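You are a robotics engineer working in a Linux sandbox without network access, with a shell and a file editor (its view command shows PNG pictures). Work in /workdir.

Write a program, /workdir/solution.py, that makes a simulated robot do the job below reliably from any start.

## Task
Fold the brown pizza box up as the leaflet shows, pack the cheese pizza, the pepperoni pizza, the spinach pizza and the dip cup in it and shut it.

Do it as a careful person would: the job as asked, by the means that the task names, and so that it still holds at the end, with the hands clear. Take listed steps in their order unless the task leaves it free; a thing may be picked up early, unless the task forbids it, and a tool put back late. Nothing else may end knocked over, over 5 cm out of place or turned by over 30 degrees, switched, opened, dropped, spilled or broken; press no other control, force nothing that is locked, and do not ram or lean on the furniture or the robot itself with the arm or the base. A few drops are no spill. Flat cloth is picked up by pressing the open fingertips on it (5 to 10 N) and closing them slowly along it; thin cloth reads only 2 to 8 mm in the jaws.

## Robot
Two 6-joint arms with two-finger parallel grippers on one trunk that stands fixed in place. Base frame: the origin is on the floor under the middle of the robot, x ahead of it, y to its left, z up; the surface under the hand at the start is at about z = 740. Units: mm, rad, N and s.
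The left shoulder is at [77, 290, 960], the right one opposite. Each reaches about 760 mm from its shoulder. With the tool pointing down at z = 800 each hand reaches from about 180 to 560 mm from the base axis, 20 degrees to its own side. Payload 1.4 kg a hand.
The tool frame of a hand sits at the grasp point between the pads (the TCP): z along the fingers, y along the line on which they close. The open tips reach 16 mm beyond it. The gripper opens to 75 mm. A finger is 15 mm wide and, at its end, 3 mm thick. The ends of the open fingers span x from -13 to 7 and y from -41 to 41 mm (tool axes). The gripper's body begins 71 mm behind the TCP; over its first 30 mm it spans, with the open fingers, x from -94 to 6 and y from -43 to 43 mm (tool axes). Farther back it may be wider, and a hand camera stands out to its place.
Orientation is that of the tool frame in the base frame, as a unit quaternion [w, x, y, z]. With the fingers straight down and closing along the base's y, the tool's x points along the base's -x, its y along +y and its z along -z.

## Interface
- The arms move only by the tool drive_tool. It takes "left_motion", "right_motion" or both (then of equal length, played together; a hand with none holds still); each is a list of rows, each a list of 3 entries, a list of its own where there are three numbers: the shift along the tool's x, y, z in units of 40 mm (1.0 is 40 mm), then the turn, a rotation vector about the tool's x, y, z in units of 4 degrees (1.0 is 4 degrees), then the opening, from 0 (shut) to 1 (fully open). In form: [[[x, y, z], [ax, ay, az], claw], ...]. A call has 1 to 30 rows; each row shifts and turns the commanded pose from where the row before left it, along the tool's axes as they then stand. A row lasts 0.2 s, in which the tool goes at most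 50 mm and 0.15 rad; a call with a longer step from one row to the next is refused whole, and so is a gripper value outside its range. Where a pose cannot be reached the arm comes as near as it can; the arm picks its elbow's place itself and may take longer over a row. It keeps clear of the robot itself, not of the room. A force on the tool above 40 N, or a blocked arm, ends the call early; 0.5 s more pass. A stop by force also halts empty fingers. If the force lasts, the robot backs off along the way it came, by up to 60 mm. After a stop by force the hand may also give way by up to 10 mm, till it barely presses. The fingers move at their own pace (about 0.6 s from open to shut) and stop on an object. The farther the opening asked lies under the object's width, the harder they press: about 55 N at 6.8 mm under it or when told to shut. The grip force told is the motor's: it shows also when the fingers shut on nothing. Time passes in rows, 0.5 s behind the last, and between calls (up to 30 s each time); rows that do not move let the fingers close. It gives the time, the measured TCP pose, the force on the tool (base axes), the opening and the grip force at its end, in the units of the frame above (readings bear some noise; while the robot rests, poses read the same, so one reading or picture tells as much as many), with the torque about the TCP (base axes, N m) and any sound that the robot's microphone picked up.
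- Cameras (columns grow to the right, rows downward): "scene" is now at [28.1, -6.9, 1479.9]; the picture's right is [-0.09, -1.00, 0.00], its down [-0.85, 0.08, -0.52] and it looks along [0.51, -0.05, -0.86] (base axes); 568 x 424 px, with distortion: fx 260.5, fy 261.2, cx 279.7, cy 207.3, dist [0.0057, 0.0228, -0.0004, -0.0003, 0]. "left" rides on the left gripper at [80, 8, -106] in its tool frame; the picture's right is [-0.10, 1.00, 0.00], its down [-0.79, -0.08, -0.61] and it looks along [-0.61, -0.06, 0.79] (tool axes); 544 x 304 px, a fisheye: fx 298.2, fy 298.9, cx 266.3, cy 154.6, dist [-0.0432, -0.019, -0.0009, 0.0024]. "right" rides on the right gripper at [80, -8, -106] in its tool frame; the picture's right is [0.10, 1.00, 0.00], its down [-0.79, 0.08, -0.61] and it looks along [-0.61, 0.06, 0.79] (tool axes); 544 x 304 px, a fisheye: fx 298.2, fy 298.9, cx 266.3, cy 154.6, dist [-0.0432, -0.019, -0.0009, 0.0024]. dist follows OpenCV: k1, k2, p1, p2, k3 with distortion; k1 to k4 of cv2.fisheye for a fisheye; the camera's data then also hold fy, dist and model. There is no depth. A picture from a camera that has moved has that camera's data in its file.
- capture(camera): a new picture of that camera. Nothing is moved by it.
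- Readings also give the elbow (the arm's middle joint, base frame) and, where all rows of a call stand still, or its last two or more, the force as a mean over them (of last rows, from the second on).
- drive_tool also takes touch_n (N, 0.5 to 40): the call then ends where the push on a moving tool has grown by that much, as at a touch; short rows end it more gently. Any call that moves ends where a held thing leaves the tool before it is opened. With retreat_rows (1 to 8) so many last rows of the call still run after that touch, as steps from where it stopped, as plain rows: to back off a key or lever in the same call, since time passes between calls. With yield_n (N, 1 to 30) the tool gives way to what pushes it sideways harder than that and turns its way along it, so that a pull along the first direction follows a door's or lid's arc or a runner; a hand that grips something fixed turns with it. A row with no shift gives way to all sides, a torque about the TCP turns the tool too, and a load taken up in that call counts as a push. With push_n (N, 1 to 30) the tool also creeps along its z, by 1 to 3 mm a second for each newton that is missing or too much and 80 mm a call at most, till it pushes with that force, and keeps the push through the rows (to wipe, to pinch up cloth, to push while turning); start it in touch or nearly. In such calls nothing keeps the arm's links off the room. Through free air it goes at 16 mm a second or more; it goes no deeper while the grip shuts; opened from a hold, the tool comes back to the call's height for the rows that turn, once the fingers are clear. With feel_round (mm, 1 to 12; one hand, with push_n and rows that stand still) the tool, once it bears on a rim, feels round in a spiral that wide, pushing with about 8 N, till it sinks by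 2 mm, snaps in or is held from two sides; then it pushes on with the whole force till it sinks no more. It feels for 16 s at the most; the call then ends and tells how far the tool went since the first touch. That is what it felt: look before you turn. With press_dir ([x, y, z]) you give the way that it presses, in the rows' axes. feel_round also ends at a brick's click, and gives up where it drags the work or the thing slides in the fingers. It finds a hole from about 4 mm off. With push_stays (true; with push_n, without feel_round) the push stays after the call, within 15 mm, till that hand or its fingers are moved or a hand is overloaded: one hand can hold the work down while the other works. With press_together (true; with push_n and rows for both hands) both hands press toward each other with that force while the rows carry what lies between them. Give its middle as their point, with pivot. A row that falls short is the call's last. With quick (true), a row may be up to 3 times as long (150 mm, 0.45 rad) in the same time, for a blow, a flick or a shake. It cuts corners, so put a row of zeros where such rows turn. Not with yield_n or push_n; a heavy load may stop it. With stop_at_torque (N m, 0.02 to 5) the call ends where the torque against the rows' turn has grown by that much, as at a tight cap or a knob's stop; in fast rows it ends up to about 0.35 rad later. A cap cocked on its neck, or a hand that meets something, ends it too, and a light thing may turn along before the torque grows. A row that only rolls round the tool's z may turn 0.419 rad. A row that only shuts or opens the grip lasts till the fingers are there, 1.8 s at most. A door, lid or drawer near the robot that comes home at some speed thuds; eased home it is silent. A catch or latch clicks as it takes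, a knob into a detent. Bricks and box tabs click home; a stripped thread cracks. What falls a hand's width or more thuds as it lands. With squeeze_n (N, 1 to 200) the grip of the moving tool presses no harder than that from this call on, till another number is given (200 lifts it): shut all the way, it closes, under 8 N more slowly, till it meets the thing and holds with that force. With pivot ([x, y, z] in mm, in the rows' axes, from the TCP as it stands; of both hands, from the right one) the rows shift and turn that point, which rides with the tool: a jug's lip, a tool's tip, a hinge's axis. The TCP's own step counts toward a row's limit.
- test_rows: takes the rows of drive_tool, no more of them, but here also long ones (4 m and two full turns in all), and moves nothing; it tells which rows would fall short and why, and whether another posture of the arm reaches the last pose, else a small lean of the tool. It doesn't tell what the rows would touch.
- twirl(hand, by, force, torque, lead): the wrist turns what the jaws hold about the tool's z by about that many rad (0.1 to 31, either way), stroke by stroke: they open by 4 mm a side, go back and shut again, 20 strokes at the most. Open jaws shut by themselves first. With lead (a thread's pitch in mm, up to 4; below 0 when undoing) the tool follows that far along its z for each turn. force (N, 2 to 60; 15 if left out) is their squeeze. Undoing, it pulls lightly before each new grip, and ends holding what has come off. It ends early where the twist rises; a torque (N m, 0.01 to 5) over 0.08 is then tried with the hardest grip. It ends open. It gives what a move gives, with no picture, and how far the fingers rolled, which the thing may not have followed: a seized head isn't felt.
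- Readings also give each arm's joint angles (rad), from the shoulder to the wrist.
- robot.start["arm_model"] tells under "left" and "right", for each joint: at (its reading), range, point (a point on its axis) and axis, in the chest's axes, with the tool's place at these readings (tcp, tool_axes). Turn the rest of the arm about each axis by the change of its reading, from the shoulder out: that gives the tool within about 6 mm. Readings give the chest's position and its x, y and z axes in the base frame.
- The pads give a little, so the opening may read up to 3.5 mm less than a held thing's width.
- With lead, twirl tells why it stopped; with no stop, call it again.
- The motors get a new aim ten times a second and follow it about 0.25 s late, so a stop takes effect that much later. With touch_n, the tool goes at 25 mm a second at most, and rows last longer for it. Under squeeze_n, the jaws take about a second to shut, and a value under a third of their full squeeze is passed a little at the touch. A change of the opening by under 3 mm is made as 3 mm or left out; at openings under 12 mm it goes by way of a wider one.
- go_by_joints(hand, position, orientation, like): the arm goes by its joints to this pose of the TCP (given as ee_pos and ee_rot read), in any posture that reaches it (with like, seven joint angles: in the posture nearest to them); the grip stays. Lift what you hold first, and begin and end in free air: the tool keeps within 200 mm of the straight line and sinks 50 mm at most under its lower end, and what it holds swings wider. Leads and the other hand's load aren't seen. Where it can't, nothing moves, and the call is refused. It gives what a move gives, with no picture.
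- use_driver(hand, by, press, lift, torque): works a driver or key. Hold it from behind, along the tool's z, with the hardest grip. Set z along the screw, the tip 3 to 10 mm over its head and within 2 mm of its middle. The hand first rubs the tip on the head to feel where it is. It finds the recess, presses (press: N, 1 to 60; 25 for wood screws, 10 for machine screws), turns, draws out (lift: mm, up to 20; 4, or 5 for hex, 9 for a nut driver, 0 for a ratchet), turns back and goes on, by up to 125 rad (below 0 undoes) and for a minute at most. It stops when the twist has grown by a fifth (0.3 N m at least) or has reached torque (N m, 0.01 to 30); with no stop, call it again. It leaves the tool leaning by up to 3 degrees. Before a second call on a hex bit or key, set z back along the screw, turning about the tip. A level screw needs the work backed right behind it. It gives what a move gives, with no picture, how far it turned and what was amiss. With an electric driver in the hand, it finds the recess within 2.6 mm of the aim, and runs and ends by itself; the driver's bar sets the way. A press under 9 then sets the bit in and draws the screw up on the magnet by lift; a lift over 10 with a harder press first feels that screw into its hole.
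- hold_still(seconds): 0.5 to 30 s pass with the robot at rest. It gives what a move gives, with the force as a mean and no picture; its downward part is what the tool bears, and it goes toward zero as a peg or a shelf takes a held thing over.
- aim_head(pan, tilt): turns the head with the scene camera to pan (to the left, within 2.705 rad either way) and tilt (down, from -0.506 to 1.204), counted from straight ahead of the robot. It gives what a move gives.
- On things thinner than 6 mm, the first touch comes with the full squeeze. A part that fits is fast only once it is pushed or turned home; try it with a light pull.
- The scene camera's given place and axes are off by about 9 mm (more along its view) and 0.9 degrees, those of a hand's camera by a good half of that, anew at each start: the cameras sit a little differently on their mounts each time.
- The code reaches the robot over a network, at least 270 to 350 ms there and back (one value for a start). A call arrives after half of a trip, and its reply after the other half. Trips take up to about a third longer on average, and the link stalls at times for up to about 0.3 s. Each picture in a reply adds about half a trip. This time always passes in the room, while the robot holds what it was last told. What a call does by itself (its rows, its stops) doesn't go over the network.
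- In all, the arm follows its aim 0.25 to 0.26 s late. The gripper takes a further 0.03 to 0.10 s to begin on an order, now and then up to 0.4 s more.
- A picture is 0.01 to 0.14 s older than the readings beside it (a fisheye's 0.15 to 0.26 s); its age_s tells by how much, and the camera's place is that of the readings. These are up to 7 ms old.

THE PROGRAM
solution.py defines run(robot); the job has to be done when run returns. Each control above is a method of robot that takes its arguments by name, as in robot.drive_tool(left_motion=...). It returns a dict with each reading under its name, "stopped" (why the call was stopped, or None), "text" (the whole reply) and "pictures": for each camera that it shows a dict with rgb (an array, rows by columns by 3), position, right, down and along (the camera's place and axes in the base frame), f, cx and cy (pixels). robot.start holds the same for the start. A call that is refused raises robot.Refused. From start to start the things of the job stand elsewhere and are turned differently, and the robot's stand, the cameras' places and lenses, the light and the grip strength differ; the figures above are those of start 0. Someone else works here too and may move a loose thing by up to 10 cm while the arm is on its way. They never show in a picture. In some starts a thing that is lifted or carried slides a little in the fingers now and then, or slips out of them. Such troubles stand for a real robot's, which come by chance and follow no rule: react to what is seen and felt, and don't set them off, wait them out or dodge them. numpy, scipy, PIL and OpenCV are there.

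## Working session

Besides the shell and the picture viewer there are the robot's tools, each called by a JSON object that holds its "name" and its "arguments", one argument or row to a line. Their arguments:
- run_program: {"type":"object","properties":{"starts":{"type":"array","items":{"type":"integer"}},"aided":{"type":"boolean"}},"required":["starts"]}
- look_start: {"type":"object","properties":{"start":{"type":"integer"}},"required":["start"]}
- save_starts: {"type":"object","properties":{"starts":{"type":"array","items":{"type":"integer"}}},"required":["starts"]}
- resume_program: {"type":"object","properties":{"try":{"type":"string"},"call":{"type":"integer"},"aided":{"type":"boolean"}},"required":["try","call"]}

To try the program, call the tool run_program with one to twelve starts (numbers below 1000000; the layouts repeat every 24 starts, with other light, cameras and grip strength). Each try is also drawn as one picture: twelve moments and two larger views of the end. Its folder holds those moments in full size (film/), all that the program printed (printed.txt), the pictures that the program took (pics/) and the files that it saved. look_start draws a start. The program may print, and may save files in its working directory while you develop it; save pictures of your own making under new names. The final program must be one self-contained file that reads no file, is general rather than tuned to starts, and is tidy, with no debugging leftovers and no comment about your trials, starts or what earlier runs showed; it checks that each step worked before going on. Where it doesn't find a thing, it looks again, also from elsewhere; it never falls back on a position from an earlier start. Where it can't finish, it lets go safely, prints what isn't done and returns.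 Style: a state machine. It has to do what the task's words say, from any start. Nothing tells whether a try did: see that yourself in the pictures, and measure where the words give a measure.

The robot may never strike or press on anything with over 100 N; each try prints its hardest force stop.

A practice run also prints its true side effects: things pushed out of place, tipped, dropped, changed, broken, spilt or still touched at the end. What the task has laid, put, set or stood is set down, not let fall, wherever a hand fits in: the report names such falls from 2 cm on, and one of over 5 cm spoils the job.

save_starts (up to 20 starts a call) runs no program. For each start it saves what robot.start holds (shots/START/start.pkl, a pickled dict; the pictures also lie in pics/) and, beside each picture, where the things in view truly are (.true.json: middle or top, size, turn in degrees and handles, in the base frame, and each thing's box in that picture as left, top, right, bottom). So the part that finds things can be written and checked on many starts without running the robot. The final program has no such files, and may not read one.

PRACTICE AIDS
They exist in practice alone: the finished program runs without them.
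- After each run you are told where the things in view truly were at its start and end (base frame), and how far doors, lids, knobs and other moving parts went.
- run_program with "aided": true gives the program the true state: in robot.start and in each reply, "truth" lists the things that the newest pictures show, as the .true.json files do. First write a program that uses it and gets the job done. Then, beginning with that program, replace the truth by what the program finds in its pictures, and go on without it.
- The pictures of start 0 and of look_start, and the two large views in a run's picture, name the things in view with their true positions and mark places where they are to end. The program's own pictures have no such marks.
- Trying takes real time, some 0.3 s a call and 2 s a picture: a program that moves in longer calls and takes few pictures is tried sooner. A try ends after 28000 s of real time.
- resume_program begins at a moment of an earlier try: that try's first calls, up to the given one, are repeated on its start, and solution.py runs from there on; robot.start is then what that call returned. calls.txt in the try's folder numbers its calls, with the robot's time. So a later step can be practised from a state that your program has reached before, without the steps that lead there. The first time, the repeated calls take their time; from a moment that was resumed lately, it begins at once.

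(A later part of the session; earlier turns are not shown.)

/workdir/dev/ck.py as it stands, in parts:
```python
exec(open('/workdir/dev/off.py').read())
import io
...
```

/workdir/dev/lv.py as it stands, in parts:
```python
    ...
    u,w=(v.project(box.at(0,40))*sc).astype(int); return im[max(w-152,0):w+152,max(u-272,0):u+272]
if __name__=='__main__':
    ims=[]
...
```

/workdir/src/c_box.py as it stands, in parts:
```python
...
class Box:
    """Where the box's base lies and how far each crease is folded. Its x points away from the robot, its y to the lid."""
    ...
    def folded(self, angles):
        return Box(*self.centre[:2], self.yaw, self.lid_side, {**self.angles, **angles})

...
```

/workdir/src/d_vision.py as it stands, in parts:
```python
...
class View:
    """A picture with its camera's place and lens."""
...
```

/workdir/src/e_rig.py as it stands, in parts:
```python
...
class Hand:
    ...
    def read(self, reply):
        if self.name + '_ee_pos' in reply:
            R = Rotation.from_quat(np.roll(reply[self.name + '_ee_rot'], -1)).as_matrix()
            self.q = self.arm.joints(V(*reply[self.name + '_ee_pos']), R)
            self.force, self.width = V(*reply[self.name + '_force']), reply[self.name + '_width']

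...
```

View /tmp/m.png

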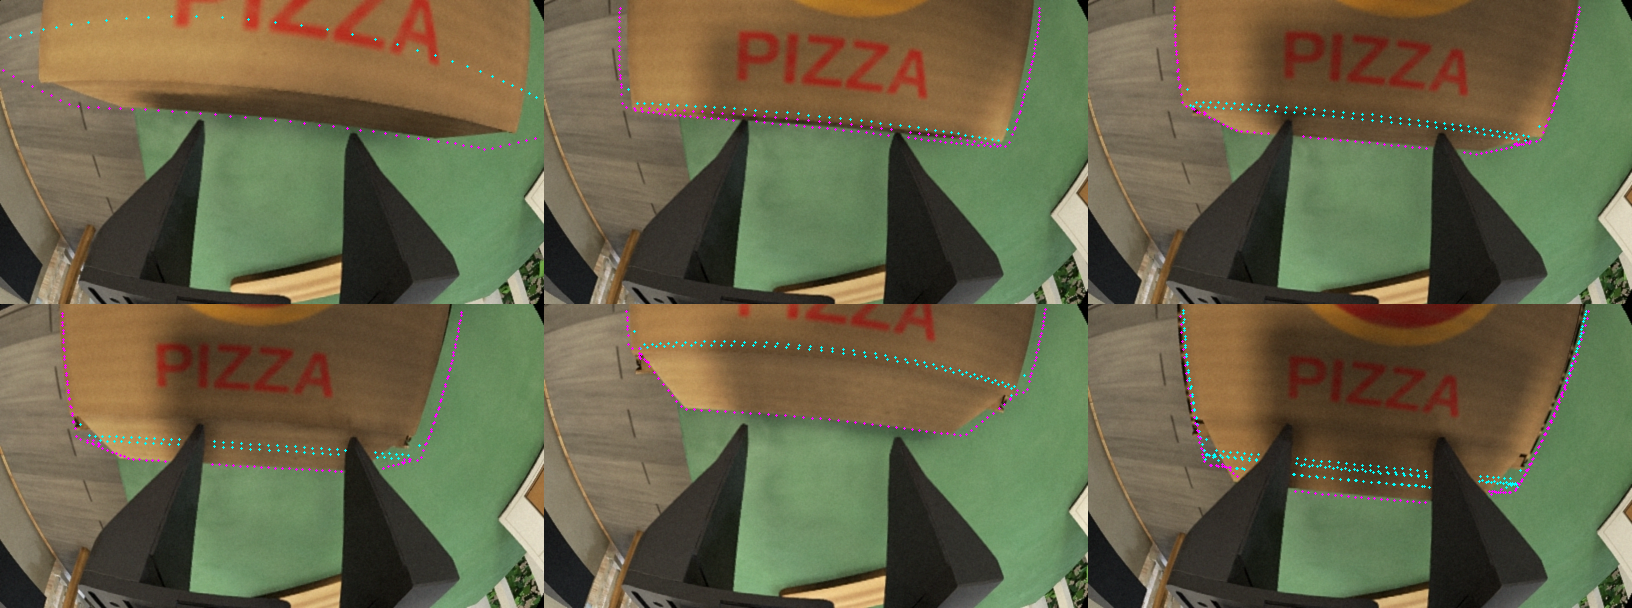

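```bash
cd /workdir; cat dev/vz.py dev/off.py; ls runs/07[3-9]*/insp*.pkl runs/08*/insp*.pkl | wc -l
```

```text
# vz.py run:n... : zoom on the right/left fingertip
import sys,pickle,glob,numpy as np,cv2
from PIL import Image
ims=[]
for a in sys.argv[1:]:
    r,n,side=a.split(':')
    im=pickle.load(open(f'/workdir/runs/{r}/view{int(n):04d}.pkl','rb'))['rgb']; u=345 if side=='r' else 190
    ims.append(cv2.resize(im[90:160,u-35:u+35],(280,280),interpolation=cv2.INTER_CUBIC))
c=min(len(ims),4); ims+=[ims[0]*0]*(-len(ims)%c)
Image.fromarray(np.vstack([np.hstack(ims[i:i+c]) for i in range(0,len(ims),c)])).save('/tmp/m.png')
import json, glob, pickle, time, os
from PIL import Image
for f in sorted(glob.glob('/workdir/src/[a-z]_*.py')): exec(open(f).read())
np.set_printoptions(precision=1, suppress=True, linewidth=200)
def loadpic(f):
    d=json.load(open(f.replace('.png','.json'))); d['rgb']=np.array(Image.open(f).convert('RGB')); return d
def start(s): return pickle.load(open(f'/workdir/shots/{s}/start.pkl','rb'))
def truth(s):
    th={}
    for c in ['scene','left','right']:
        for t in json.load(open(f'/workdir/shots/{s}/pics/000_{c}.true.json'))['things']: th[t['name']]=t
    return th
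def truebox(t):
    y=t['yaw']; return Box(*t['centre'][:2],y,1) if abs(y)<90 else Box(*t['centre'][:2],y%360-180,-1)
def draw(v,box,sc=2):
    im=cv2.resize(v.rgb,None,fx=sc,fy=sc,interpolation=cv2.INTER_CUBIC); idx,pt,n,backed=v.outline(box); uv=v.project(pt)
    for p,k in zip(uv,backed): cv2.circle(im,(int((p[0]+.5)*sc),int((p[1]+.5)*sc)),1,(0,255,255) if k else (255,0,255),-1)
    return im
def tile(ims,cols,f='/tmp/m.png'):
    ims=list(ims); h=max(i.shape[0] for i in ims); w=max(i.shape[1] for i in ims); W=np.zeros((h*((len(ims)+cols-1)//cols),w*cols,3),np.uint8)
    for k,i in enumerate(ims): W[k//cols*h:k//cols*h+i.shape[0],k%cols*w:k%cols*w+i.shape[1]]=i
    Image.fromarray(W).save(f)
177
```

```bash
cd /workdir; cat > dev/ins.py <<'E'
exec(open('/workdir/dev/off.py').read())
import sys,collections
def mkview(d):
    return View(dict(rgb=d['rgb'],position=d['p'],right=d['R'][:,0],down=d['R'][:,1],along=d['R'][:,2],f=d['f'][0],fy=d['f'][1],cx=d['c'][0],cy=d['c'][1],dist=d['dist'],model='fisheye' if d['fisheye'] else ''))
def load(f):
    d=pickle.load(open(f,'rb')); d['name']=f.split('runs/')[1].replace('_start',':').replace('/insp0',':').replace('.pkl',''); return d
def files(pat='0[7-9][0-9]'): return sorted(glob.glob(f'/workdir/runs/{pat}_start*/insp*.pkl'))
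def by(n): r,s,k=n.split(':'); return load(f'/workdir/runs/{r}_start{s}/insp{int(k):04d}.pkl')
def kind(d): return d['creases'][0].replace('near ','').replace('far ','')
def tbox(d): return Box(*d['box']).folded({n:a for n,a in d['true'].items() if n in d['free']})
if __name__=='__main__':
    R=collections.defaultdict(list)
    for f in files():
        d=load(f); T=d['true']; c=d['creases']
        if all(n in T for n in c): R[kind(d)].append((d['name'],[round(d['got'][n]) for n in c],[round(T[n]) for n in c],[round(v['share'],2) for v in d['views']]))
    for k,r in R.items():
        e=np.array([sum(x[1])-sum(x[2]) for x in r]); print(k,len(r),'sd',np.percentile(abs(e),[50,80]),[x for x,y in zip(r,e) if abs(y)>7])
E
python3 dev/ins.py
```

```text
side 53 sd [1. 2.] [('073:5:153', [14], [87], [np.float64(0.97), np.float64(0.81), np.float64(0.94)]), ('073:9:181', [0], [84], [np.float64(0.97), np.float64(0.86), np.float64(0.87)]), ('074:5:193', [15], [86], [np.float64(0.97), np.float64(0.84), np.float64(0.97)])]
front ear 30 sd [2. 4.] [('073:14:212', [-2], [89], [np.float64(0.77), np.float64(0.63), np.float64(0.43)]), ('073:21:217', [100], [89], [np.float64(0.78), np.float64(0.96), np.float64(0.8)]), ('073:4:213', [102], [90], [np.float64(0.76), np.float64(0.78), np.float64(0.43)]), ('073:9:240', [-35], [90], [np.float64(0.98), np.float64(0.66), np.float64(0.37)])]
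front wall 48 sd [3. 4.] [('073:20:317', [90, 93, 95], [90, 79, 100], [np.float64(0.81), np.float64(0.91), np.float64(0.78)]), ('074:14:324', [90, 64, 95], [89, 88, 91], [np.float64(0.97), np.float64(0.88), np.float64(0.73)]), ('074:20:377', [90, 95, 94], [90, 80, 99], [np.float64(0.81), np.float64(0.79), np.float64(0.81)]), ('074:21:302', [91, 95, 95], [90, 79, 100], [np.float64(0.77), np.float64(0.81), np.float64(0.77)]), ('074:5:362', [89, 94, 95], [89, 90, 89], [np.float64(0.94), np.float64(0.8), np.float64(0.78)])]
back ear 14 sd [1. 2.] [('074:2:406', [1], [86], [np.float64(0.99), np.float64(0.97), np.float64(0.95)])]
wing 25 sd [1.  2.2] [('079:5:505', [0], [104], [np.float64(0.99), np.float64(0.86)])]
flap 5 sd [2.  3.2] []
back wall 2 sd [1.5 1.8] []
```

```bash
cd /workdir; ls; ls src dev; wc -l src/*; cat dev/b.sh; cat dev/hook.py
```

```text
dev
pics
runs
shots
solution.py
src
start0
dev:
D.npy
angles.py
b.sh
base.py
bot.py
box.py
cam.py
ck.py
crop.py
d.sh
dry.py
e1.py
e10.py
e11.py
e2.py
e3.py
e4.py
e5.py
e6.py
e7.py
e8.py
e9.py
ed.py
exp.py
fake.py
fitguard.py
fitpair.py
fitpair2.py
fitpair3.py
fitpair4.py
fitpair5.py
hook.py
ins.py
kin.py
last.sh
lib0.py
lv.py
mk.sh
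model.py
mont.py
off.py
p.sh
pry.py
tr.sh
vv.py
vz.py
w.sh

src:
a_geometry.py
b_arm.py
c_box.py
d_vision.py
d_wares.py
e_rig.py
f_hands.py
f_pack.py
g_job.py
    68 src/a_geometry.py
   108 src/b_arm.py
   138 src/c_box.py
   248 src/d_vision.py
    80 src/d_wares.py
   385 src/e_rig.py
   453 src/f_hands.py
   175 src/f_pack.py
   337 src/g_job.py
  1992 total
#!/bin/bash
# b.sh [stop-before-state] [run-dir call [first-state]]
cd /workdir; cat src/[a-z]_*.py dev/hook.py ${EXP:+dev/$EXP.py} > solution.py
python3 - "$@" >> solution.py <<'P'
import sys,base64,glob,os
print('MOST =',os.environ.get('MOST',999)); print('PEEK =',os.environ.get('PEEK',0)); print('CHEAT =',os.environ.get('CHEAT',0)); print('EXTRA =',os.environ.get('EXTRA',0))
a=sys.argv[1:]+['']*4
print(f'LAST = {a[0]!r}; FIRST = {a[3]!r}')
if a[1]: print(f'RESUME = ({int(a[2])}, {base64.b64encode(__import__("zlib").compress(open(glob.glob(f"/workdir/runs/{a[1]}/ck{int(a[2]):04d}.pkl")[0],"rb").read()))!r})')
else: print('RESUME = None')
P
python3 -c "compile(open('/workdir/solution.py').read(),'s','exec')"


# ---- development only
import pickle, base64, sys, traceback
np.set_printoptions(precision=1, suppress=True, linewidth=200)
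TRUE = {}
def true_name(n, side):
    n = n[16:].replace('lid wing', 'wing').replace('lid flap', 'flap')
    for a, b in (('left ', 'near '), ('right ', 'far '))  if side > 0 else (('left ', 'far '), ('right ', 'near ')):
        if n.startswith(a): return b + n[len(a):]
    return n
class Spy:
    def __init__(s, robot, n): s.r = robot; s.start = robot.start; s.n = n; s.Refused = robot.Refused; s.last = robot.start; s.take(robot.start); s.log = open('detail.txt', 'a')
    def take(s, r):
        for t in r.get('truth', []): TRUE[t['name']] = dict(t, call=s.n)
    def __getattr__(s, name):
        def call(**kw):
            r = getattr(s.r, name)(**kw); s.n += 1; s.take(r); s.last = r; s.clock = r.get('clock', getattr(s, '_c', 0)); s._c = s.clock
            for l in r.get('text', '').split('\n'):
                if 'leant' in l or l.startswith('heard'): print(f'#{s.n}', l)
            return r
        if name.startswith('_'): raise AttributeError(name)
        return call
def true_angles(job, fresh=True):
    return {true_name(n, job.rig.box.lid_side): t['now'] for n, t in TRUE.items() if 'now' in t and (not fresh or t['call'] == job.rig.robot.n)}
def true_pose(job):
    t = TRUE['brown pizza box']; return V(*t['centre'][:2], t['yaw'] if job.rig.box.lid_side > 0 else t['yaw'] % 360 - 180)
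JOB = None
def log(*a): print(f'#{JOB.rig.robot.n}', *a, file=JOB.rig.robot.log, flush=True)
def say(*a):
    log(*a)
    if a[0] not in QUIET: print(*a)
QUIET = ('stroke', 'over', 'press', 'beside', 'tuck', 'down', 'rub', 'free', 'seen', 'goes on after', 'whereabouts', 'place', 'team', 'disc', 'disc green', 'slope', 'width', 'transfer', 'moved px', '')
def tell(hand, tag=''):
    b = JOB.rig.box; now = hand.now(hand.aim.tip)
    say(tag, hand.name[0], 'tip', (now.point - b.centre) @ b.axes, 'off', (now.point - hand.aim.point) @ b.axes, 'load', hand.load() @ b.axes, 'F', hand.force, 'w', hand.width)
def show(tag=''):
    if not TRUE: return
    new = {k: round(v) for k, v in true_angles(JOB).items() if abs(v - SHOWN.get(k, 0)) > 1.5}; SHOWN.update(new)
    say(tag, 'TRUE', true_pose(JOB), TRUE['brown pizza box']['tilt'], new)
SHOWN = {}
def peek(hand, tag, level=1):
    if TRUE and PEEK > level: JOB.rig.view(hand); show(tag)
def truly(thing): return V(*TRUE[thing.name]['centre']) - Z * thing.height / 2 if thing.name in TRUE else ''
def vdump(v): return dict(p=v.p, R=v.R, rgb=v.rgb, f=v.f, c=v.c, dist=v.dist, fisheye=v.fisheye, share=v.share)
def measured(job, free, view, close, guesses):
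    rig = job.rig; since = rig.robot.n - 4; got = dict(rig.box.angles); views = [view, close]
    if not TRUE: return say('got', *(round(got[n]) for n in free))
    truth = lambda: {true_name(n, rig.box.lid_side): t['now'] for n, t in TRUE.items() if 'now' in t and t['call'] >= since}
    if CHEAT: rig.box = rig.box.folded({n: a for n, a in truth().items() if n in free})
    if EXTRA:
        for hand in rig.hands: rig.park(hand)
        views.append(rig.look_from(*rig.vantage(job.fold.creases, True))); rig.fit(views[-1], skip=free)
    T = truth(); say('got', *(f'{round(got[n])}/{round(T.get(n, -99))}' for n in free)); show('')
    pickle.dump(dict(views=[vdump(v) for v in views], free=free, creases=job.fold.creases, outcomes=rig.outcomes, true=T, stale=true_angles(job, False), got=got, edge=rig.table_edge, leaflet=rig.leaflet,
                     box=(*rig.box.centre[:2], rig.box.yaw, rig.box.lid_side, got), seen=(*guesses[0].centre[:2], guesses[0].yaw, guesses[0].lid_side, guesses[0].angles)), open(f'insp{rig.robot.n:04d}.pkl', 'wb'))
    if CHEAT: rig.box = rig.box.folded({n: a for n, a in T.items() if n in free})
_view = Rig.view
def view_hook(self, hand=None):
    v = _view(self, hand)
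    if JOB.rig.box is not None:
        pickle.dump(dict(p=v.p, R=v.R, depends=v.depends, noise=v.noise, doubt=self.doubt, box=dict(centre=self.box.centre, yaw=self.box.yaw, lid_side=self.box.lid_side, angles=self.box.angles), true=true_angles(JOB, False) if TRUE else None, fresh=true_angles(JOB) if TRUE else None,
                         pose=true_pose(JOB) if TRUE else None, rgb=v.rgb, f=v.f, c=v.c, dist=v.dist, fisheye=v.fisheye), open(f'view{self.robot.n:04d}.pkl', 'wb'))
    return v
Rig.view = view_hook
_fit = Rig.fit
def fit_hook(self, view, *a, **k):
    ok = _fit(self, view, *a, **k); b = self.box
    log('fit', 'hand' if view.fisheye else 'scene', f'{view.share:.2f}', V(*b.centre[:2], b.yaw), 'err', V(*b.centre[:2], b.yaw) - true_pose(JOB) if 'brown pizza box' in TRUE else '')
    return ok
Rig.fit = fit_hook
_follow = Rig.follow
def follow_hook(self, plans, *a, **k):
    try: _follow(self, plans, *a, **k)
    finally:
        who = sys._getframe(1); who = who.f_back if who.f_code.co_name in ('move', 'work') else who
        for hand in plans:
            b = self.box; now = hand.now(hand.aim.tip)
            print(f'#{self.robot.n}', who.f_code.co_name, hand.name[0], 'aim', (hand.aim.point - b.centre) @ b.axes, 'off', (now.point - hand.aim.point) @ b.axes, 'f', hand.aim.force @ b.axes, 'load', hand.load() @ b.axes, 'F', hand.force @ b.axes, 'w', hand.width, self.robot.last.get('heard', ''), *[l for l in self.robot.last['text'].split('\n') if 'leant' in l], file=self.robot.log, flush=True)
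Rig.follow = follow_hook
def thing_named(n): return next(t for t in THINGS if t.name == n)
class Pk(pickle.Pickler):
    def reducer_override(s, o):
        if isinstance(o, View): return object.__new__, (View,), dict(f=o.f, c=o.c, dist=o.dist, fisheye=o.fisheye, rgb=o.rgb[..., :0].copy(), hidden=o.hidden.astype(np.uint8))
        return (thing_named, (o.name,)) if isinstance(o, Thing) else NotImplemented
    def persistent_id(s, o): return ('cls', 'thing_named') if o is thing_named else 'robot' if isinstance(o, Spy) else ('cls', o.__name__) if isinstance(o, type) and globals().get(o.__name__) is o and o.__name__ != 'Rotation' else None
def run(robot):
    global JOB
    import io
    if RESUME:
        class Un(pickle.Unpickler):
            def persistent_load(s, k): return spy if k == 'robot' else globals()[k[1]]
        spy = Spy(robot, RESUME[0]); JOB, state, old = Un(io.BytesIO(__import__('zlib').decompress(base64.b64decode(RESUME[1])))).load(); TRUE.update({k: v for k, v in old.items() if k not in TRUE}); state = FIRST or state; [JOB.rig.__dict__.setdefault(*kv) for kv in dict(failures=0, chance=np.random.default_rng(0)).items()]
    else:
        spy = Spy(robot, 0); JOB = Job(spy); state = 'survey'
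    count = 0
    while state and state != LAST and (count := count + 1) <= MOST:
        try: state = JOB.step(state)
        except Exception: traceback.print_exc(limit=-3, file=sys.stdout); return
        if state not in ('inspect', 'choose'): Pk(open(f'ck{spy.n:04d}.pkl', 'wb')).dump((JOB, state, TRUE)); log(f'== {state if state != "make_fold" else JOB.fold.plan[5:]} t={spy.clock:.0f}'); print(f'[{spy.n} {state if state != "make_fold" else JOB.fold.plan[5:]}]', end=' ')
```

```bash
cd /workdir; cat src/c_box.py src/d_vision.py
```

```text
# ---------------------------------------------------------------- the box

CARD = 3.


def mirrored(half):
    return half + [(-x, y) for x, y in half[::-1]]


def blank():
    """The panels: parent, a point of the crease, the way out from it, outline. Flat, from the base's middle, y toward the lid."""
    panels = {'base': (None, (0, 0), (0, 1), mirrored([(91.5, -96.6), (91.5, 96.6)])),
              'front wall': ('base', (0, -96.6), (0, -1), mirrored([(93, -144.5), (93, -96.6)])),
              'wall top': ('front wall', (0, -144.5), (0, -1), mirrored([(89, -151.5), (89, -144.5)])),
              'inner wall': ('wall top', (0, -151.5), (0, -1), mirrored([(86.4, -195.7), (89, -151.5)])),
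              'back wall': ('base', (0, 96.6), (0, 1), mirrored([(92, 96.6), (92, 144.4)])),
              'lid': ('back wall', (0, 144.4), (0, 1), mirrored([(87, 144.4), (87, 327.7)])),
              'flap': ('lid', (0, 327.7), (0, 1), mirrored([(82.5, 327.7), (70.7, 367)]))}
    for end, sign in (('near ', -1), ('far ', 1)):
        for name, parent, at, out, outline in (
                ('side', 'base', (91.5, 0), (1, 0), [(91.5, -93), (140, -93), (140, 93), (91.5, 93)]),
                ('front ear', end + 'side', (0, -93), (0, -1), [(94.5, -151.7), (128, -151.7), (138, -131), (138, -93), (94.5, -93)]),
                ('back ear', end + 'side', (0, 93), (0, 1), [(94.5, 93), (138, 93), (138, 130), (128, 148), (94.5, 148)]),
                ('tab', 'inner wall', (0, -195.7), (0, -1), [(34, -198.7), (66, -198.7), (68, -195.7), (32, -195.7)]),
                ('wing', 'lid', (87, 0), (1, 0), [(87, 150), (97, 152), (108, 161), (119, 177), (127.7, 198), (127.7, 304.5), (87, 321.3)])):
            panels[end + name] = (parent, (sign * at[0], at[1]), (sign * out[0], out[1]), [(sign * x, y) for x, y in outline[::sign]])
    return {name: (parent, V(*at, 0), V(*out, 0), V(*outline)) for name, (parent, at, out, outline) in panels.items()}


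PANELS = blank()
NAMES = list(PANELS)


def within(name, flat):
    """Which of the flat points lie on that panel."""
    corners = PANELS[name][3]
    sides = np.roll(corners, -1, 0) - corners
    inward = sides[:, ::-1] * [-1, 1]
    return (flat[..., :2] @ inward.T > (corners * inward).sum(1)).all(-1)


def borders(pitch=4.):
    """Points along the panels' borders: panel, place, direction, outward normal, and whether it is a cut edge."""
    rows = []
    for i, name in enumerate(NAMES):
        corners = PANELS[name][3]
        for a, b in zip(corners, np.roll(corners, -1, 0)):
            t, n = unit(b - a), int(norm(b - a) / pitch)
            rows += [(i, *(a + (b - a) * (k + .5) / n), 0, *t, 0, t[1], -t[0], 0) for k in range(n)]
    rows = np.array(rows)
    cut = ~np.any([within(name, rows[:, 1:4] + .3 * rows[:, 7:]) for name in NAMES], 0)
    return rows[:, 0].astype(int), rows[:, 1:4], rows[:, 4:7], rows[:, 7:], cut


class Box:
    """Where the box's base lies and how far each crease is folded. Its x points away from the robot, its y to the lid."""
    OWNER, POINT, ALONG, OUT, CUT = borders()

    def __init__(self, x, y, yaw, lid_side, angles=None):
        self.centre, self.yaw, self.lid_side = V(x, y, TABLE), yaw, lid_side
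        self.angles = dict(angles or dict.fromkeys(NAMES, 0.))

    @staticmethod
    def range_of(name):
        return -35 if name.endswith(('ear', 'flap')) else 0, 95 if 'wall' in name else 125

    def moved(self, x, y, yaw):
        return Box(x, y, yaw, self.lid_side, self.angles)

    def folded(self, angles):
        return Box(*self.centre[:2], self.yaw, self.lid_side, {**self.angles, **angles})

    @cached_property
    def axes(self):
        return rot(Z, self.yaw) * [1, self.lid_side, 1]

    def at(self, x, y, z=0.):
        return self.centre + self.axes @ V(x, y, z)

    def holds(self, point):
        return (abs((point - self.centre) @ self.axes)[:2] < 72).all()

    def folds(self, names):
        return sum(self.angles[name] for name in names)

    @cached_property
    def frames(self):
        """For each panel the axes and origin that take it from the flat blank to its place."""
        frames = {None: (self.axes, self.centre + Z * CARD / 2)}
        for name, (parent, at, out, _) in PANELS.items():
            (R, origin), fold = frames[parent], rot(np.cross(out, Z), self.angles[name])
            frames[name] = (R @ fold, origin + R @ (at - fold @ at))
        return [frames[name] for name in NAMES]

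    def place(self, name, flat):
        """Where a point of a panel is; flat z counts from the card's middle toward the box's inside."""
        R, origin = self.frames[NAMES.index(name)]
        return origin + R @ flat

    def ways(self, name):
        """A panel's way out from its crease, and its normal toward the box's inside."""
        R = self.frames[NAMES.index(name)][0]
        return R @ PANELS[name][2], R[:, 2]

    @cached_property
    def rim(self):
        """The border points in place, with their direction, outward normal and their panel's normal."""
        R, origin = (np.array(part)[self.OWNER] for part in zip(*self.frames))
        return apply(R, self.POINT) + origin, apply(R, self.ALONG), apply(R, self.OUT), R[:, :, 2]

    def carried(self, names):
        """Which border points move with the creases of these panels."""
        moves = {None: False}
        for name, (parent, *_) in PANELS.items():
            moves[name] = name in names or moves[parent]
        return np.array([moves[name] for name in NAMES])[self.OWNER]

    @cached_property
    def balls(self):
        """Small balls all over the panels that stand up."""
        points = [self.rim[0][::2]]
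        for (R, origin), (*_, corners) in zip(self.frames, PANELS.values()):
            grid = np.stack(np.meshgrid(*(np.arange(a + 12, b, 24) for a, b in zip(corners.min(0), corners.max(0)))), -1)
            points.append(origin + grid.reshape(-1, 2) @ R[:, :2].T)
        points = np.concatenate(points)
        return np.r_[[self.centre], points[points[:, 2] > TABLE + 5]], 2.

    def hits(self, eye, points, owners):
        """The share of the way from the eye to each point at which that ray first meets a panel other than the point's owner."""
        share = np.full(points.shape[:-1], np.inf)
        for i, (R, origin) in enumerate(self.frames):
            start, ray = (eye - origin) @ R, (points - eye) @ R
            k = -start[2] / np.where(abs(ray[..., 2]) < 1e-6, 1e-6, ray[..., 2])
            met = within(NAMES[i], start + ray * k[..., None]) & (k > 0) & (owners != i)
            share = np.where(met, np.minimum(share, k), share)
        return share


# ---------------------------------------------------------------- pictures

def sample(image, uv):
    """An image's values at a row or a table of places."""
    uv = np.asarray(uv, np.float32)
    if uv.ndim == 2:
        return sample(image, np.r_[uv, [(0, 0)]][None])[0, :-1]
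    return cv2.remap(image, uv[..., 0], uv[..., 1], cv2.INTER_LINEAR, borderMode=cv2.BORDER_REPLICATE)


def is_green(log_rgb):
    red, green, blue = np.moveaxis(log_rgb, -1, 0)
    return (green - red > .11) & (green - blue > .05)


class View:
    """A picture with its camera's place and lens."""

    def __init__(self, picture):
        self.rgb = picture['rgb']
        self.p = V(*picture['position'])
        self.R = Rotation.from_matrix(np.c_[picture['right'], picture['down'], picture['along']]).as_matrix()
        self.f, self.c = V(picture['f'], picture.get('fy', picture['f'])), V(picture['cx'], picture['cy'])
        self.dist, self.fisheye = V(*picture.get('dist', [0] * 5)), picture.get('model') == 'fisheye'
        rgb = cv2.GaussianBlur(self.rgb.astype(np.float32), (0, 0), .7) + 6
        self.brown, light = (rgb[..., 0] - rgb[..., 1]) / cv2.GaussianBlur(rgb[..., :2].mean(2), (0, 0), 4), np.log(rgb.mean(2))
        black = ((rgb.max(2) < 81) & (np.ptp(rgb, axis=2) < 14)).astype(np.uint8)
        self.hidden = cv2.dilate(cv2.morphologyEx(black, cv2.MORPH_OPEN, np.ones((4, 4))), np.ones((7, 7))).astype(np.float32)
        self.card = np.clip(self.brown * 8 - .2, -1, 1) * (1 - self.hidden)
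        down, right = np.gradient(light)
        self.grain = cv2.GaussianBlur(np.dstack([right ** 2, 2 * right * down, down ** 2]), (0, 0), 1.5 if self.fisheye else .7)

    def pixels(self, points):
        """Pixels of points given in the camera's axes."""
        k, xy = self.dist, points[..., :2]
        if self.fisheye:
            r = norm(xy) + 1e-9
            angle = np.minimum(np.arctan2(r, points[..., 2]), 1.45)
            return xy * (angle * np.polyval([*k[3::-1], 1], angle ** 2) / r)[..., None] * self.f + self.c
        xy = xy / np.maximum(points[..., 2:], 1e-3)
        r2 = (xy ** 2).sum(-1)[..., None]
        slant = 2 * xy * (xy @ k[3:1:-1])[..., None] + r2 * k[3:1:-1]
        return (xy * np.polyval([k[4], k[1], k[0], 1], r2) + slant) * self.f + self.c

    def project(self, points):
        return self.pixels((points - self.p) @ self.R)

    def rays(self, uv):
        K = V([self.f[0], 0, self.c[0]], [0, self.f[1], self.c[1]], [0, 0, 1])
        undo = cv2.fisheye.undistortPoints if self.fisheye else cv2.undistortPoints
        xy = undo(np.asarray(uv, float).reshape(-1, 1, 2), K, self.dist[:4] if self.fisheye else self.dist)[:, 0]
        return unit(np.c_[xy, np.ones(len(xy))]) @ self.R.T

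    def on_level(self, points, z):
        """Where the rays through these points meet that level."""
        ray = points - self.p
        return self.p + ray * (z - self.p[2]) / np.minimum(ray[..., 2:], -1e-3)

    def shows(self, points, margin=4):
        uv = self.project(points)
        ahead = unit(points - self.p) @ self.R[:, 2] > .3
        return ahead & (uv > margin).all(-1) & (uv < V(*self.rgb.shape[1::-1]) - 1 - margin).all(-1)

    @cached_property
    def table_colour(self):
        shown = np.log(self.rgb + 12.)
        green = is_green(shown)
        return np.median(shown[green] if green.any() else shown[0], 0)

    def colours(self, points):
        """Redness, blueness and brightness at these points: logarithms, counted from those of the table."""
        shown = np.log(sample(self.rgb, self.project(points)) + 12.) - self.table_colour
        return (shown @ V([1, 0, 0], [-1, -1, 1], [0, 1, 0])).astype(np.float32)

    def outline(self, box, wanted=True):
        """Of the wanted border points, those in view: their indices, where the card's colour ends, outward normals in the picture,
        and whether card lies behind them. A cut face in view is dark, so the colour ends short of it."""
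        index = np.flatnonzero(wanted & self.shows(box.rim[0]))
        point, along, out, normal = (part[index] for part in box.rim)
        ray = unit(point - self.p)
        away = unit(np.cross(along, ray))
        away *= np.sign((away * out).sum(1))[:, None]
        face = np.sign((away * normal).sum(1)) * np.where(box.CUT[index] & ((out * ray).sum(1) < 0), -.5, 1)
        point = point + normal * face[:, None] * CARD / 2
        uv = self.project(point)
        across = unit(self.project(point + along) - uv)[:, ::-1] * [1, -1]
        across *= np.sign((across * (self.project(point + away) - uv)).sum(1))[:, None]
        before, *behind = box.hits(self.p, point + V(0, 1.5, 5)[:, None, None] * away, box.OWNER[index])
        seen = (before > .985) & (abs((along * ray).sum(1)) < .95) & (sample(self.hidden, uv) == 0)
        return index[seen], point[seen], across[seen], np.isfinite(behind).any(0)[seen]

    def match(self, box, moving):
        """How well the box explains the picture: by the card that it covers, and by the moving cut edges,
        which show as a row of flutes where they face the camera and else as a line."""
        point, _, out, _ = box.rim
        uv, mask = self.project(point), np.zeros(self.card.shape, np.uint8)
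        for i in range(len(NAMES)):
            cv2.fillPoly(mask, [(uv[box.OWNER == i] * 8).round().astype(np.int32)], 1, shift=3)
        index, _, across, _ = self.outline(box, box.CUT & moving)
        fluted = (out * unit(self.p - point)).sum(1)[index, None] > .4
        u, v = np.moveaxis([across, np.where(fluted & self.fisheye, across[:, ::-1] * [1, -1], across)], -1, 0)
        sharp = np.sqrt(abs((sample(self.grain, uv[index]) * np.dstack([u * u, u * v, v * v])).sum(-1)))
        cell = norm(box.centre - self.p) / self.f[0] / 4
        return self.card[mask > 0].sum() * cell ** 2 + (np.minimum(sharp / .08, 1.5) - .4).mean(0).sum()

    def steps(self, uv, across, reach):
        """How far along each normal the step from card to table lies, whether there is one, and whether the ground would show one."""
        offsets = np.arange(-reach - 2, reach + 2.1, .5)
        line = uv[:, None] + across[:, None] * offsets[:, None]
        brown = np.mean([sample(self.brown, line + along * (across[:, None, ::-1] * [1, -1])) for along in (-2.5, 0, 2.5)], 0)
        offsets = offsets[4:-4]
        step = (brown[:, :-8] - brown[:, 8:]) * (sample(self.hidden, line[:, 4:-4]) == 0) * (brown[:, :-8] > 0)
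        best = (step * (1 - .3 * (offsets / reach) ** 2)).argmax(1)
        top = step[np.arange(len(best)), best]
        weight = np.maximum(step - .6 * top[:, None], 0) * (abs(offsets - offsets[best][:, None]) < 3)
        found = (top > .13) & (best > 0) & (best < len(offsets) - 1)
        return (weight * offsets).sum(1) / (weight.sum(1) + 1e-9), found, found | (abs(brown[:, -1]) > .13)

    def register(self, box, doubt, skip=(), reaches=(32, 20, 12, 7, 4, 3)):
        """Moves the camera, within the covariance doubt (mm, degrees), till the box's outline, but for the panels to skip,
        lies on the picture's. Gives the share of the outline that does, the camera's move and the doubt that is left."""
        p0, R0, move, prior = self.p, self.R, np.zeros(6), np.linalg.inv(doubt)
        for reach in reaches:
            _, point, across, backed = self.outline(box, ~box.carried(skip))
            point, across = point[~backed], across[~backed]
            if len(point) < 20:
                return 0., move, doubt
            offset, found, telling = self.steps(self.project(point), across, reach)
            goal = self.project(point) + across * offset[:, None]

            def miss(p, R):
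                return ((self.pixels((point - p) @ R) - goal) * across).sum(1)

            for scale in np.maximum(reach * V(.6, .3, .2, .12), .5):
                error = miss(self.p, self.R)
                J = np.c_[(*(miss(self.p + axis, self.R) - error for axis in np.eye(3)),
                           *(10 * (miss(self.p, rot(axis, .1) @ self.R) - error) for axis in np.eye(3)))]
                weight = found / (1 + (error / scale) ** 2) ** 2 / (4 * scale ** 2)
                known = J.T @ (J * weight[:, None]) + prior
                move = move - np.linalg.solve(known, J.T @ (weight * error) + prior @ move)
                self.p, self.R = p0 + move[:3], rotmat(np.radians(move[3:])) @ R0
        return (found & (abs(error) < 1.4)).sum() / max(telling.sum(), 20), move, np.linalg.inv(known)

    def camera_shift(self, p, R):
        """How far (tool axes) a hand's camera sits from its given place, from the open fingers' tips in its picture."""
        tips, seen = p + V([6, -39.5, 16], [6, 39.5, 16]) @ R.T, []
        for u, v in self.project(tips).round().astype(int):
            crop = cv2.resize(self.rgb[v - 22:v + 30, u - 26:u + 26].max(2), None, fx=4, fy=4, interpolation=cv2.INTER_CUBIC)
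            finger, ground = np.percentile(crop[-40:], 8), np.percentile(crop[:100], 30)
            if ground - finger < 35:
                return None
            _, label, stats, _ = cv2.connectedComponentsWithStats((crop < .55 * finger + .45 * ground).astype(np.uint8))
            rows, columns = np.nonzero(label == 1 + stats[1:, cv2.CC_STAT_AREA].argmax())
            apex = columns[rows < rows.min() + 10]
            if rows.min() < 8 or np.ptp(apex) > 44:
                return None
            seen.append((u - 26.5 + (apex.mean() + .5) / 4, v - 22.5 + rows.min() / 4))
        across = [np.eye(3) - np.outer(ray, ray) for ray in self.rays(seen)]
        return R.T @ (np.linalg.solve(sum(across), sum(A @ tip for A, tip in zip(across, tips))) - self.p)


def fold_to_fit(views, guesses, names, spreads=(25, 12, 6, 3, 1.5)):
    """The box, bred from the guesses by changing the named creases, that best explains the views."""
    chance, moving = np.random.default_rng(0), guesses[0].carried(names)
    angles = np.array([[box.angles[name] for name in names] for box in guesses])
    least, most = np.array([Box.range_of(name) for name in names]).T

    def rated(tried):
        box = guesses[0].folded(dict(zip(names, tried)))
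        odd = np.minimum(abs(tried - angles) / 6, 4).sum(1).min() + 100 * (box.rim[0][:, 2].min() < TABLE - 3)
        return sum(view.match(box, moving) * (1 if view.fisheye else .5) for view in views) - odd, tried, box

    pool = [rated(tried) for tried in angles]
    for spread in spreads:
        for parent in itertools.islice(itertools.cycle(pool[:]), 24 * len(names) + 8):
            turns = chance.normal(0, spread, len(names)) * (chance.random(len(names)) < 1.7 / len(names))
            pool.append(rated(np.clip(parent[1] + turns, least, most)))
        pool = sorted(pool, key=lambda entry: -entry[0])[:4]
    return pool[0][2]


class Plan:
    """The table from above, as a picture shows it."""
    CELL = 4.
    CORNER = V(100, -860)
    GRID = np.stack(np.meshgrid(np.arange(100, 1000, CELL), np.arange(-860, 860, CELL), [TABLE], indexing='ij'), -1)[:, :, 0]

    def __init__(self, view):
        self.view = view
        uv = view.project(self.GRID)
        self.rgb = sample(view.rgb, uv).astype(np.float32) + 6
        red, green, blue = np.moveaxis(np.log(self.rgb), -1, 0)
        self.green = is_green(np.log(self.rgb))
        self.card = (red - green > .06) & (red - blue > .3)

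    def cells(self, points):
        """Row and column of points, with fractions."""
        return (points[..., :2] - self.CORNER) / self.CELL

    def shadow(self, box):
        """The cells that the box covers in the picture."""
        mask = np.zeros(self.green.shape, np.uint8)
        for (R, origin), (*_, corners) in zip(box.frames, PANELS.values()):
            ground = self.view.on_level(origin + corners @ R[:, :2].T, TABLE)
            cv2.fillPoly(mask, [(self.cells(ground)[:, ::-1] * 8).round().astype(np.int32)], 1, shift=3)
        return mask

    def search(self, boxes, span):
        """Of these boxes, each shifted by up to span, the one that best fits the card on the table, and its score before it."""
        evidence = (self.card.astype(np.float32) - self.green) * (self.GRID[..., 0] > self.table_edge())
        n, best = int(span / self.CELL), (-np.inf, None)
        for box in boxes:
            inside = self.shadow(box)
            pattern = (inside - 1.5 * (cv2.dilate(inside, np.ones((9, 9))) - inside)).astype(np.float32)
            x, y, w, h = cv2.boundingRect((pattern != 0).astype(np.uint8))
            score = cv2.matchTemplate(np.pad(evidence, n)[y:y + h + 2 * n, x:x + w + 2 * n], pattern[y:y + h, x:x + w], cv2.TM_CCORR)
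            shift = (V(*np.unravel_index(score.argmax(), score.shape)) - n) * self.CELL
            best = max(best, (score.max(), box.moved(*(box.centre[:2] + shift), box.yaw)), key=lambda pair: pair[0])
        return best

    def table_edge(self):
        """The x of the table top's near edge."""
        bright = self.rgb[..., 1] > .7 * np.percentile(self.rgb[..., 1][self.green], 30)
        top = cv2.morphologyEx((self.green & bright).astype(np.uint8), cv2.MORPH_OPEN, np.ones((3, 9)))[:, abs(self.GRID[0, :, 1]) < 520]
        return self.CORNER[0] + (np.percentile(top.argmax(0)[top.any(0)], 30) - .5) * self.CELL

    def things(self, box, edge, size):
        """The cells of whatever else than the box is on the table and at least so many cells wide."""
        x, y = self.GRID[..., 0], self.GRID[..., 1]
        things = ~self.green & (cv2.dilate(self.shadow(box), np.ones((5, 5))) == 0) & (x > edge + 12) & (abs(y) < 700)
        return cv2.morphologyEx(things.astype(np.uint8), cv2.MORPH_OPEN, np.ones((size, size)))

    def leaflet(self, box):
        """For each column, the least x of the leaflet's foot there and close by."""
        cells = cv2.dilate(self.things(box, 540, 31), np.ones((17, 17))) & self.things(box, 540, 4)
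        cells = cv2.dilate(cells, np.ones((1, 17)))
        return np.where(cells.any(0), self.GRID[cells.argmax(0), 0, 0], 1000)

    def room(self, box, edge):
        """For each cell, the distance to the nearest thing on the table other than the box."""
        return cv2.distanceTransform(1 - self.things(box, edge, 4), cv2.DIST_L2, 5) * self.CELL

    def boards(self, box, edge, feet):
        """Points all over what is on the table near these places."""
        cells = self.GRID[::3, ::3][self.things(box, edge, 9)[::3, ::3] > 0]
        return cells[cdist(cells, feet).min(1) < 80] if len(feet) else cells[:0]
```

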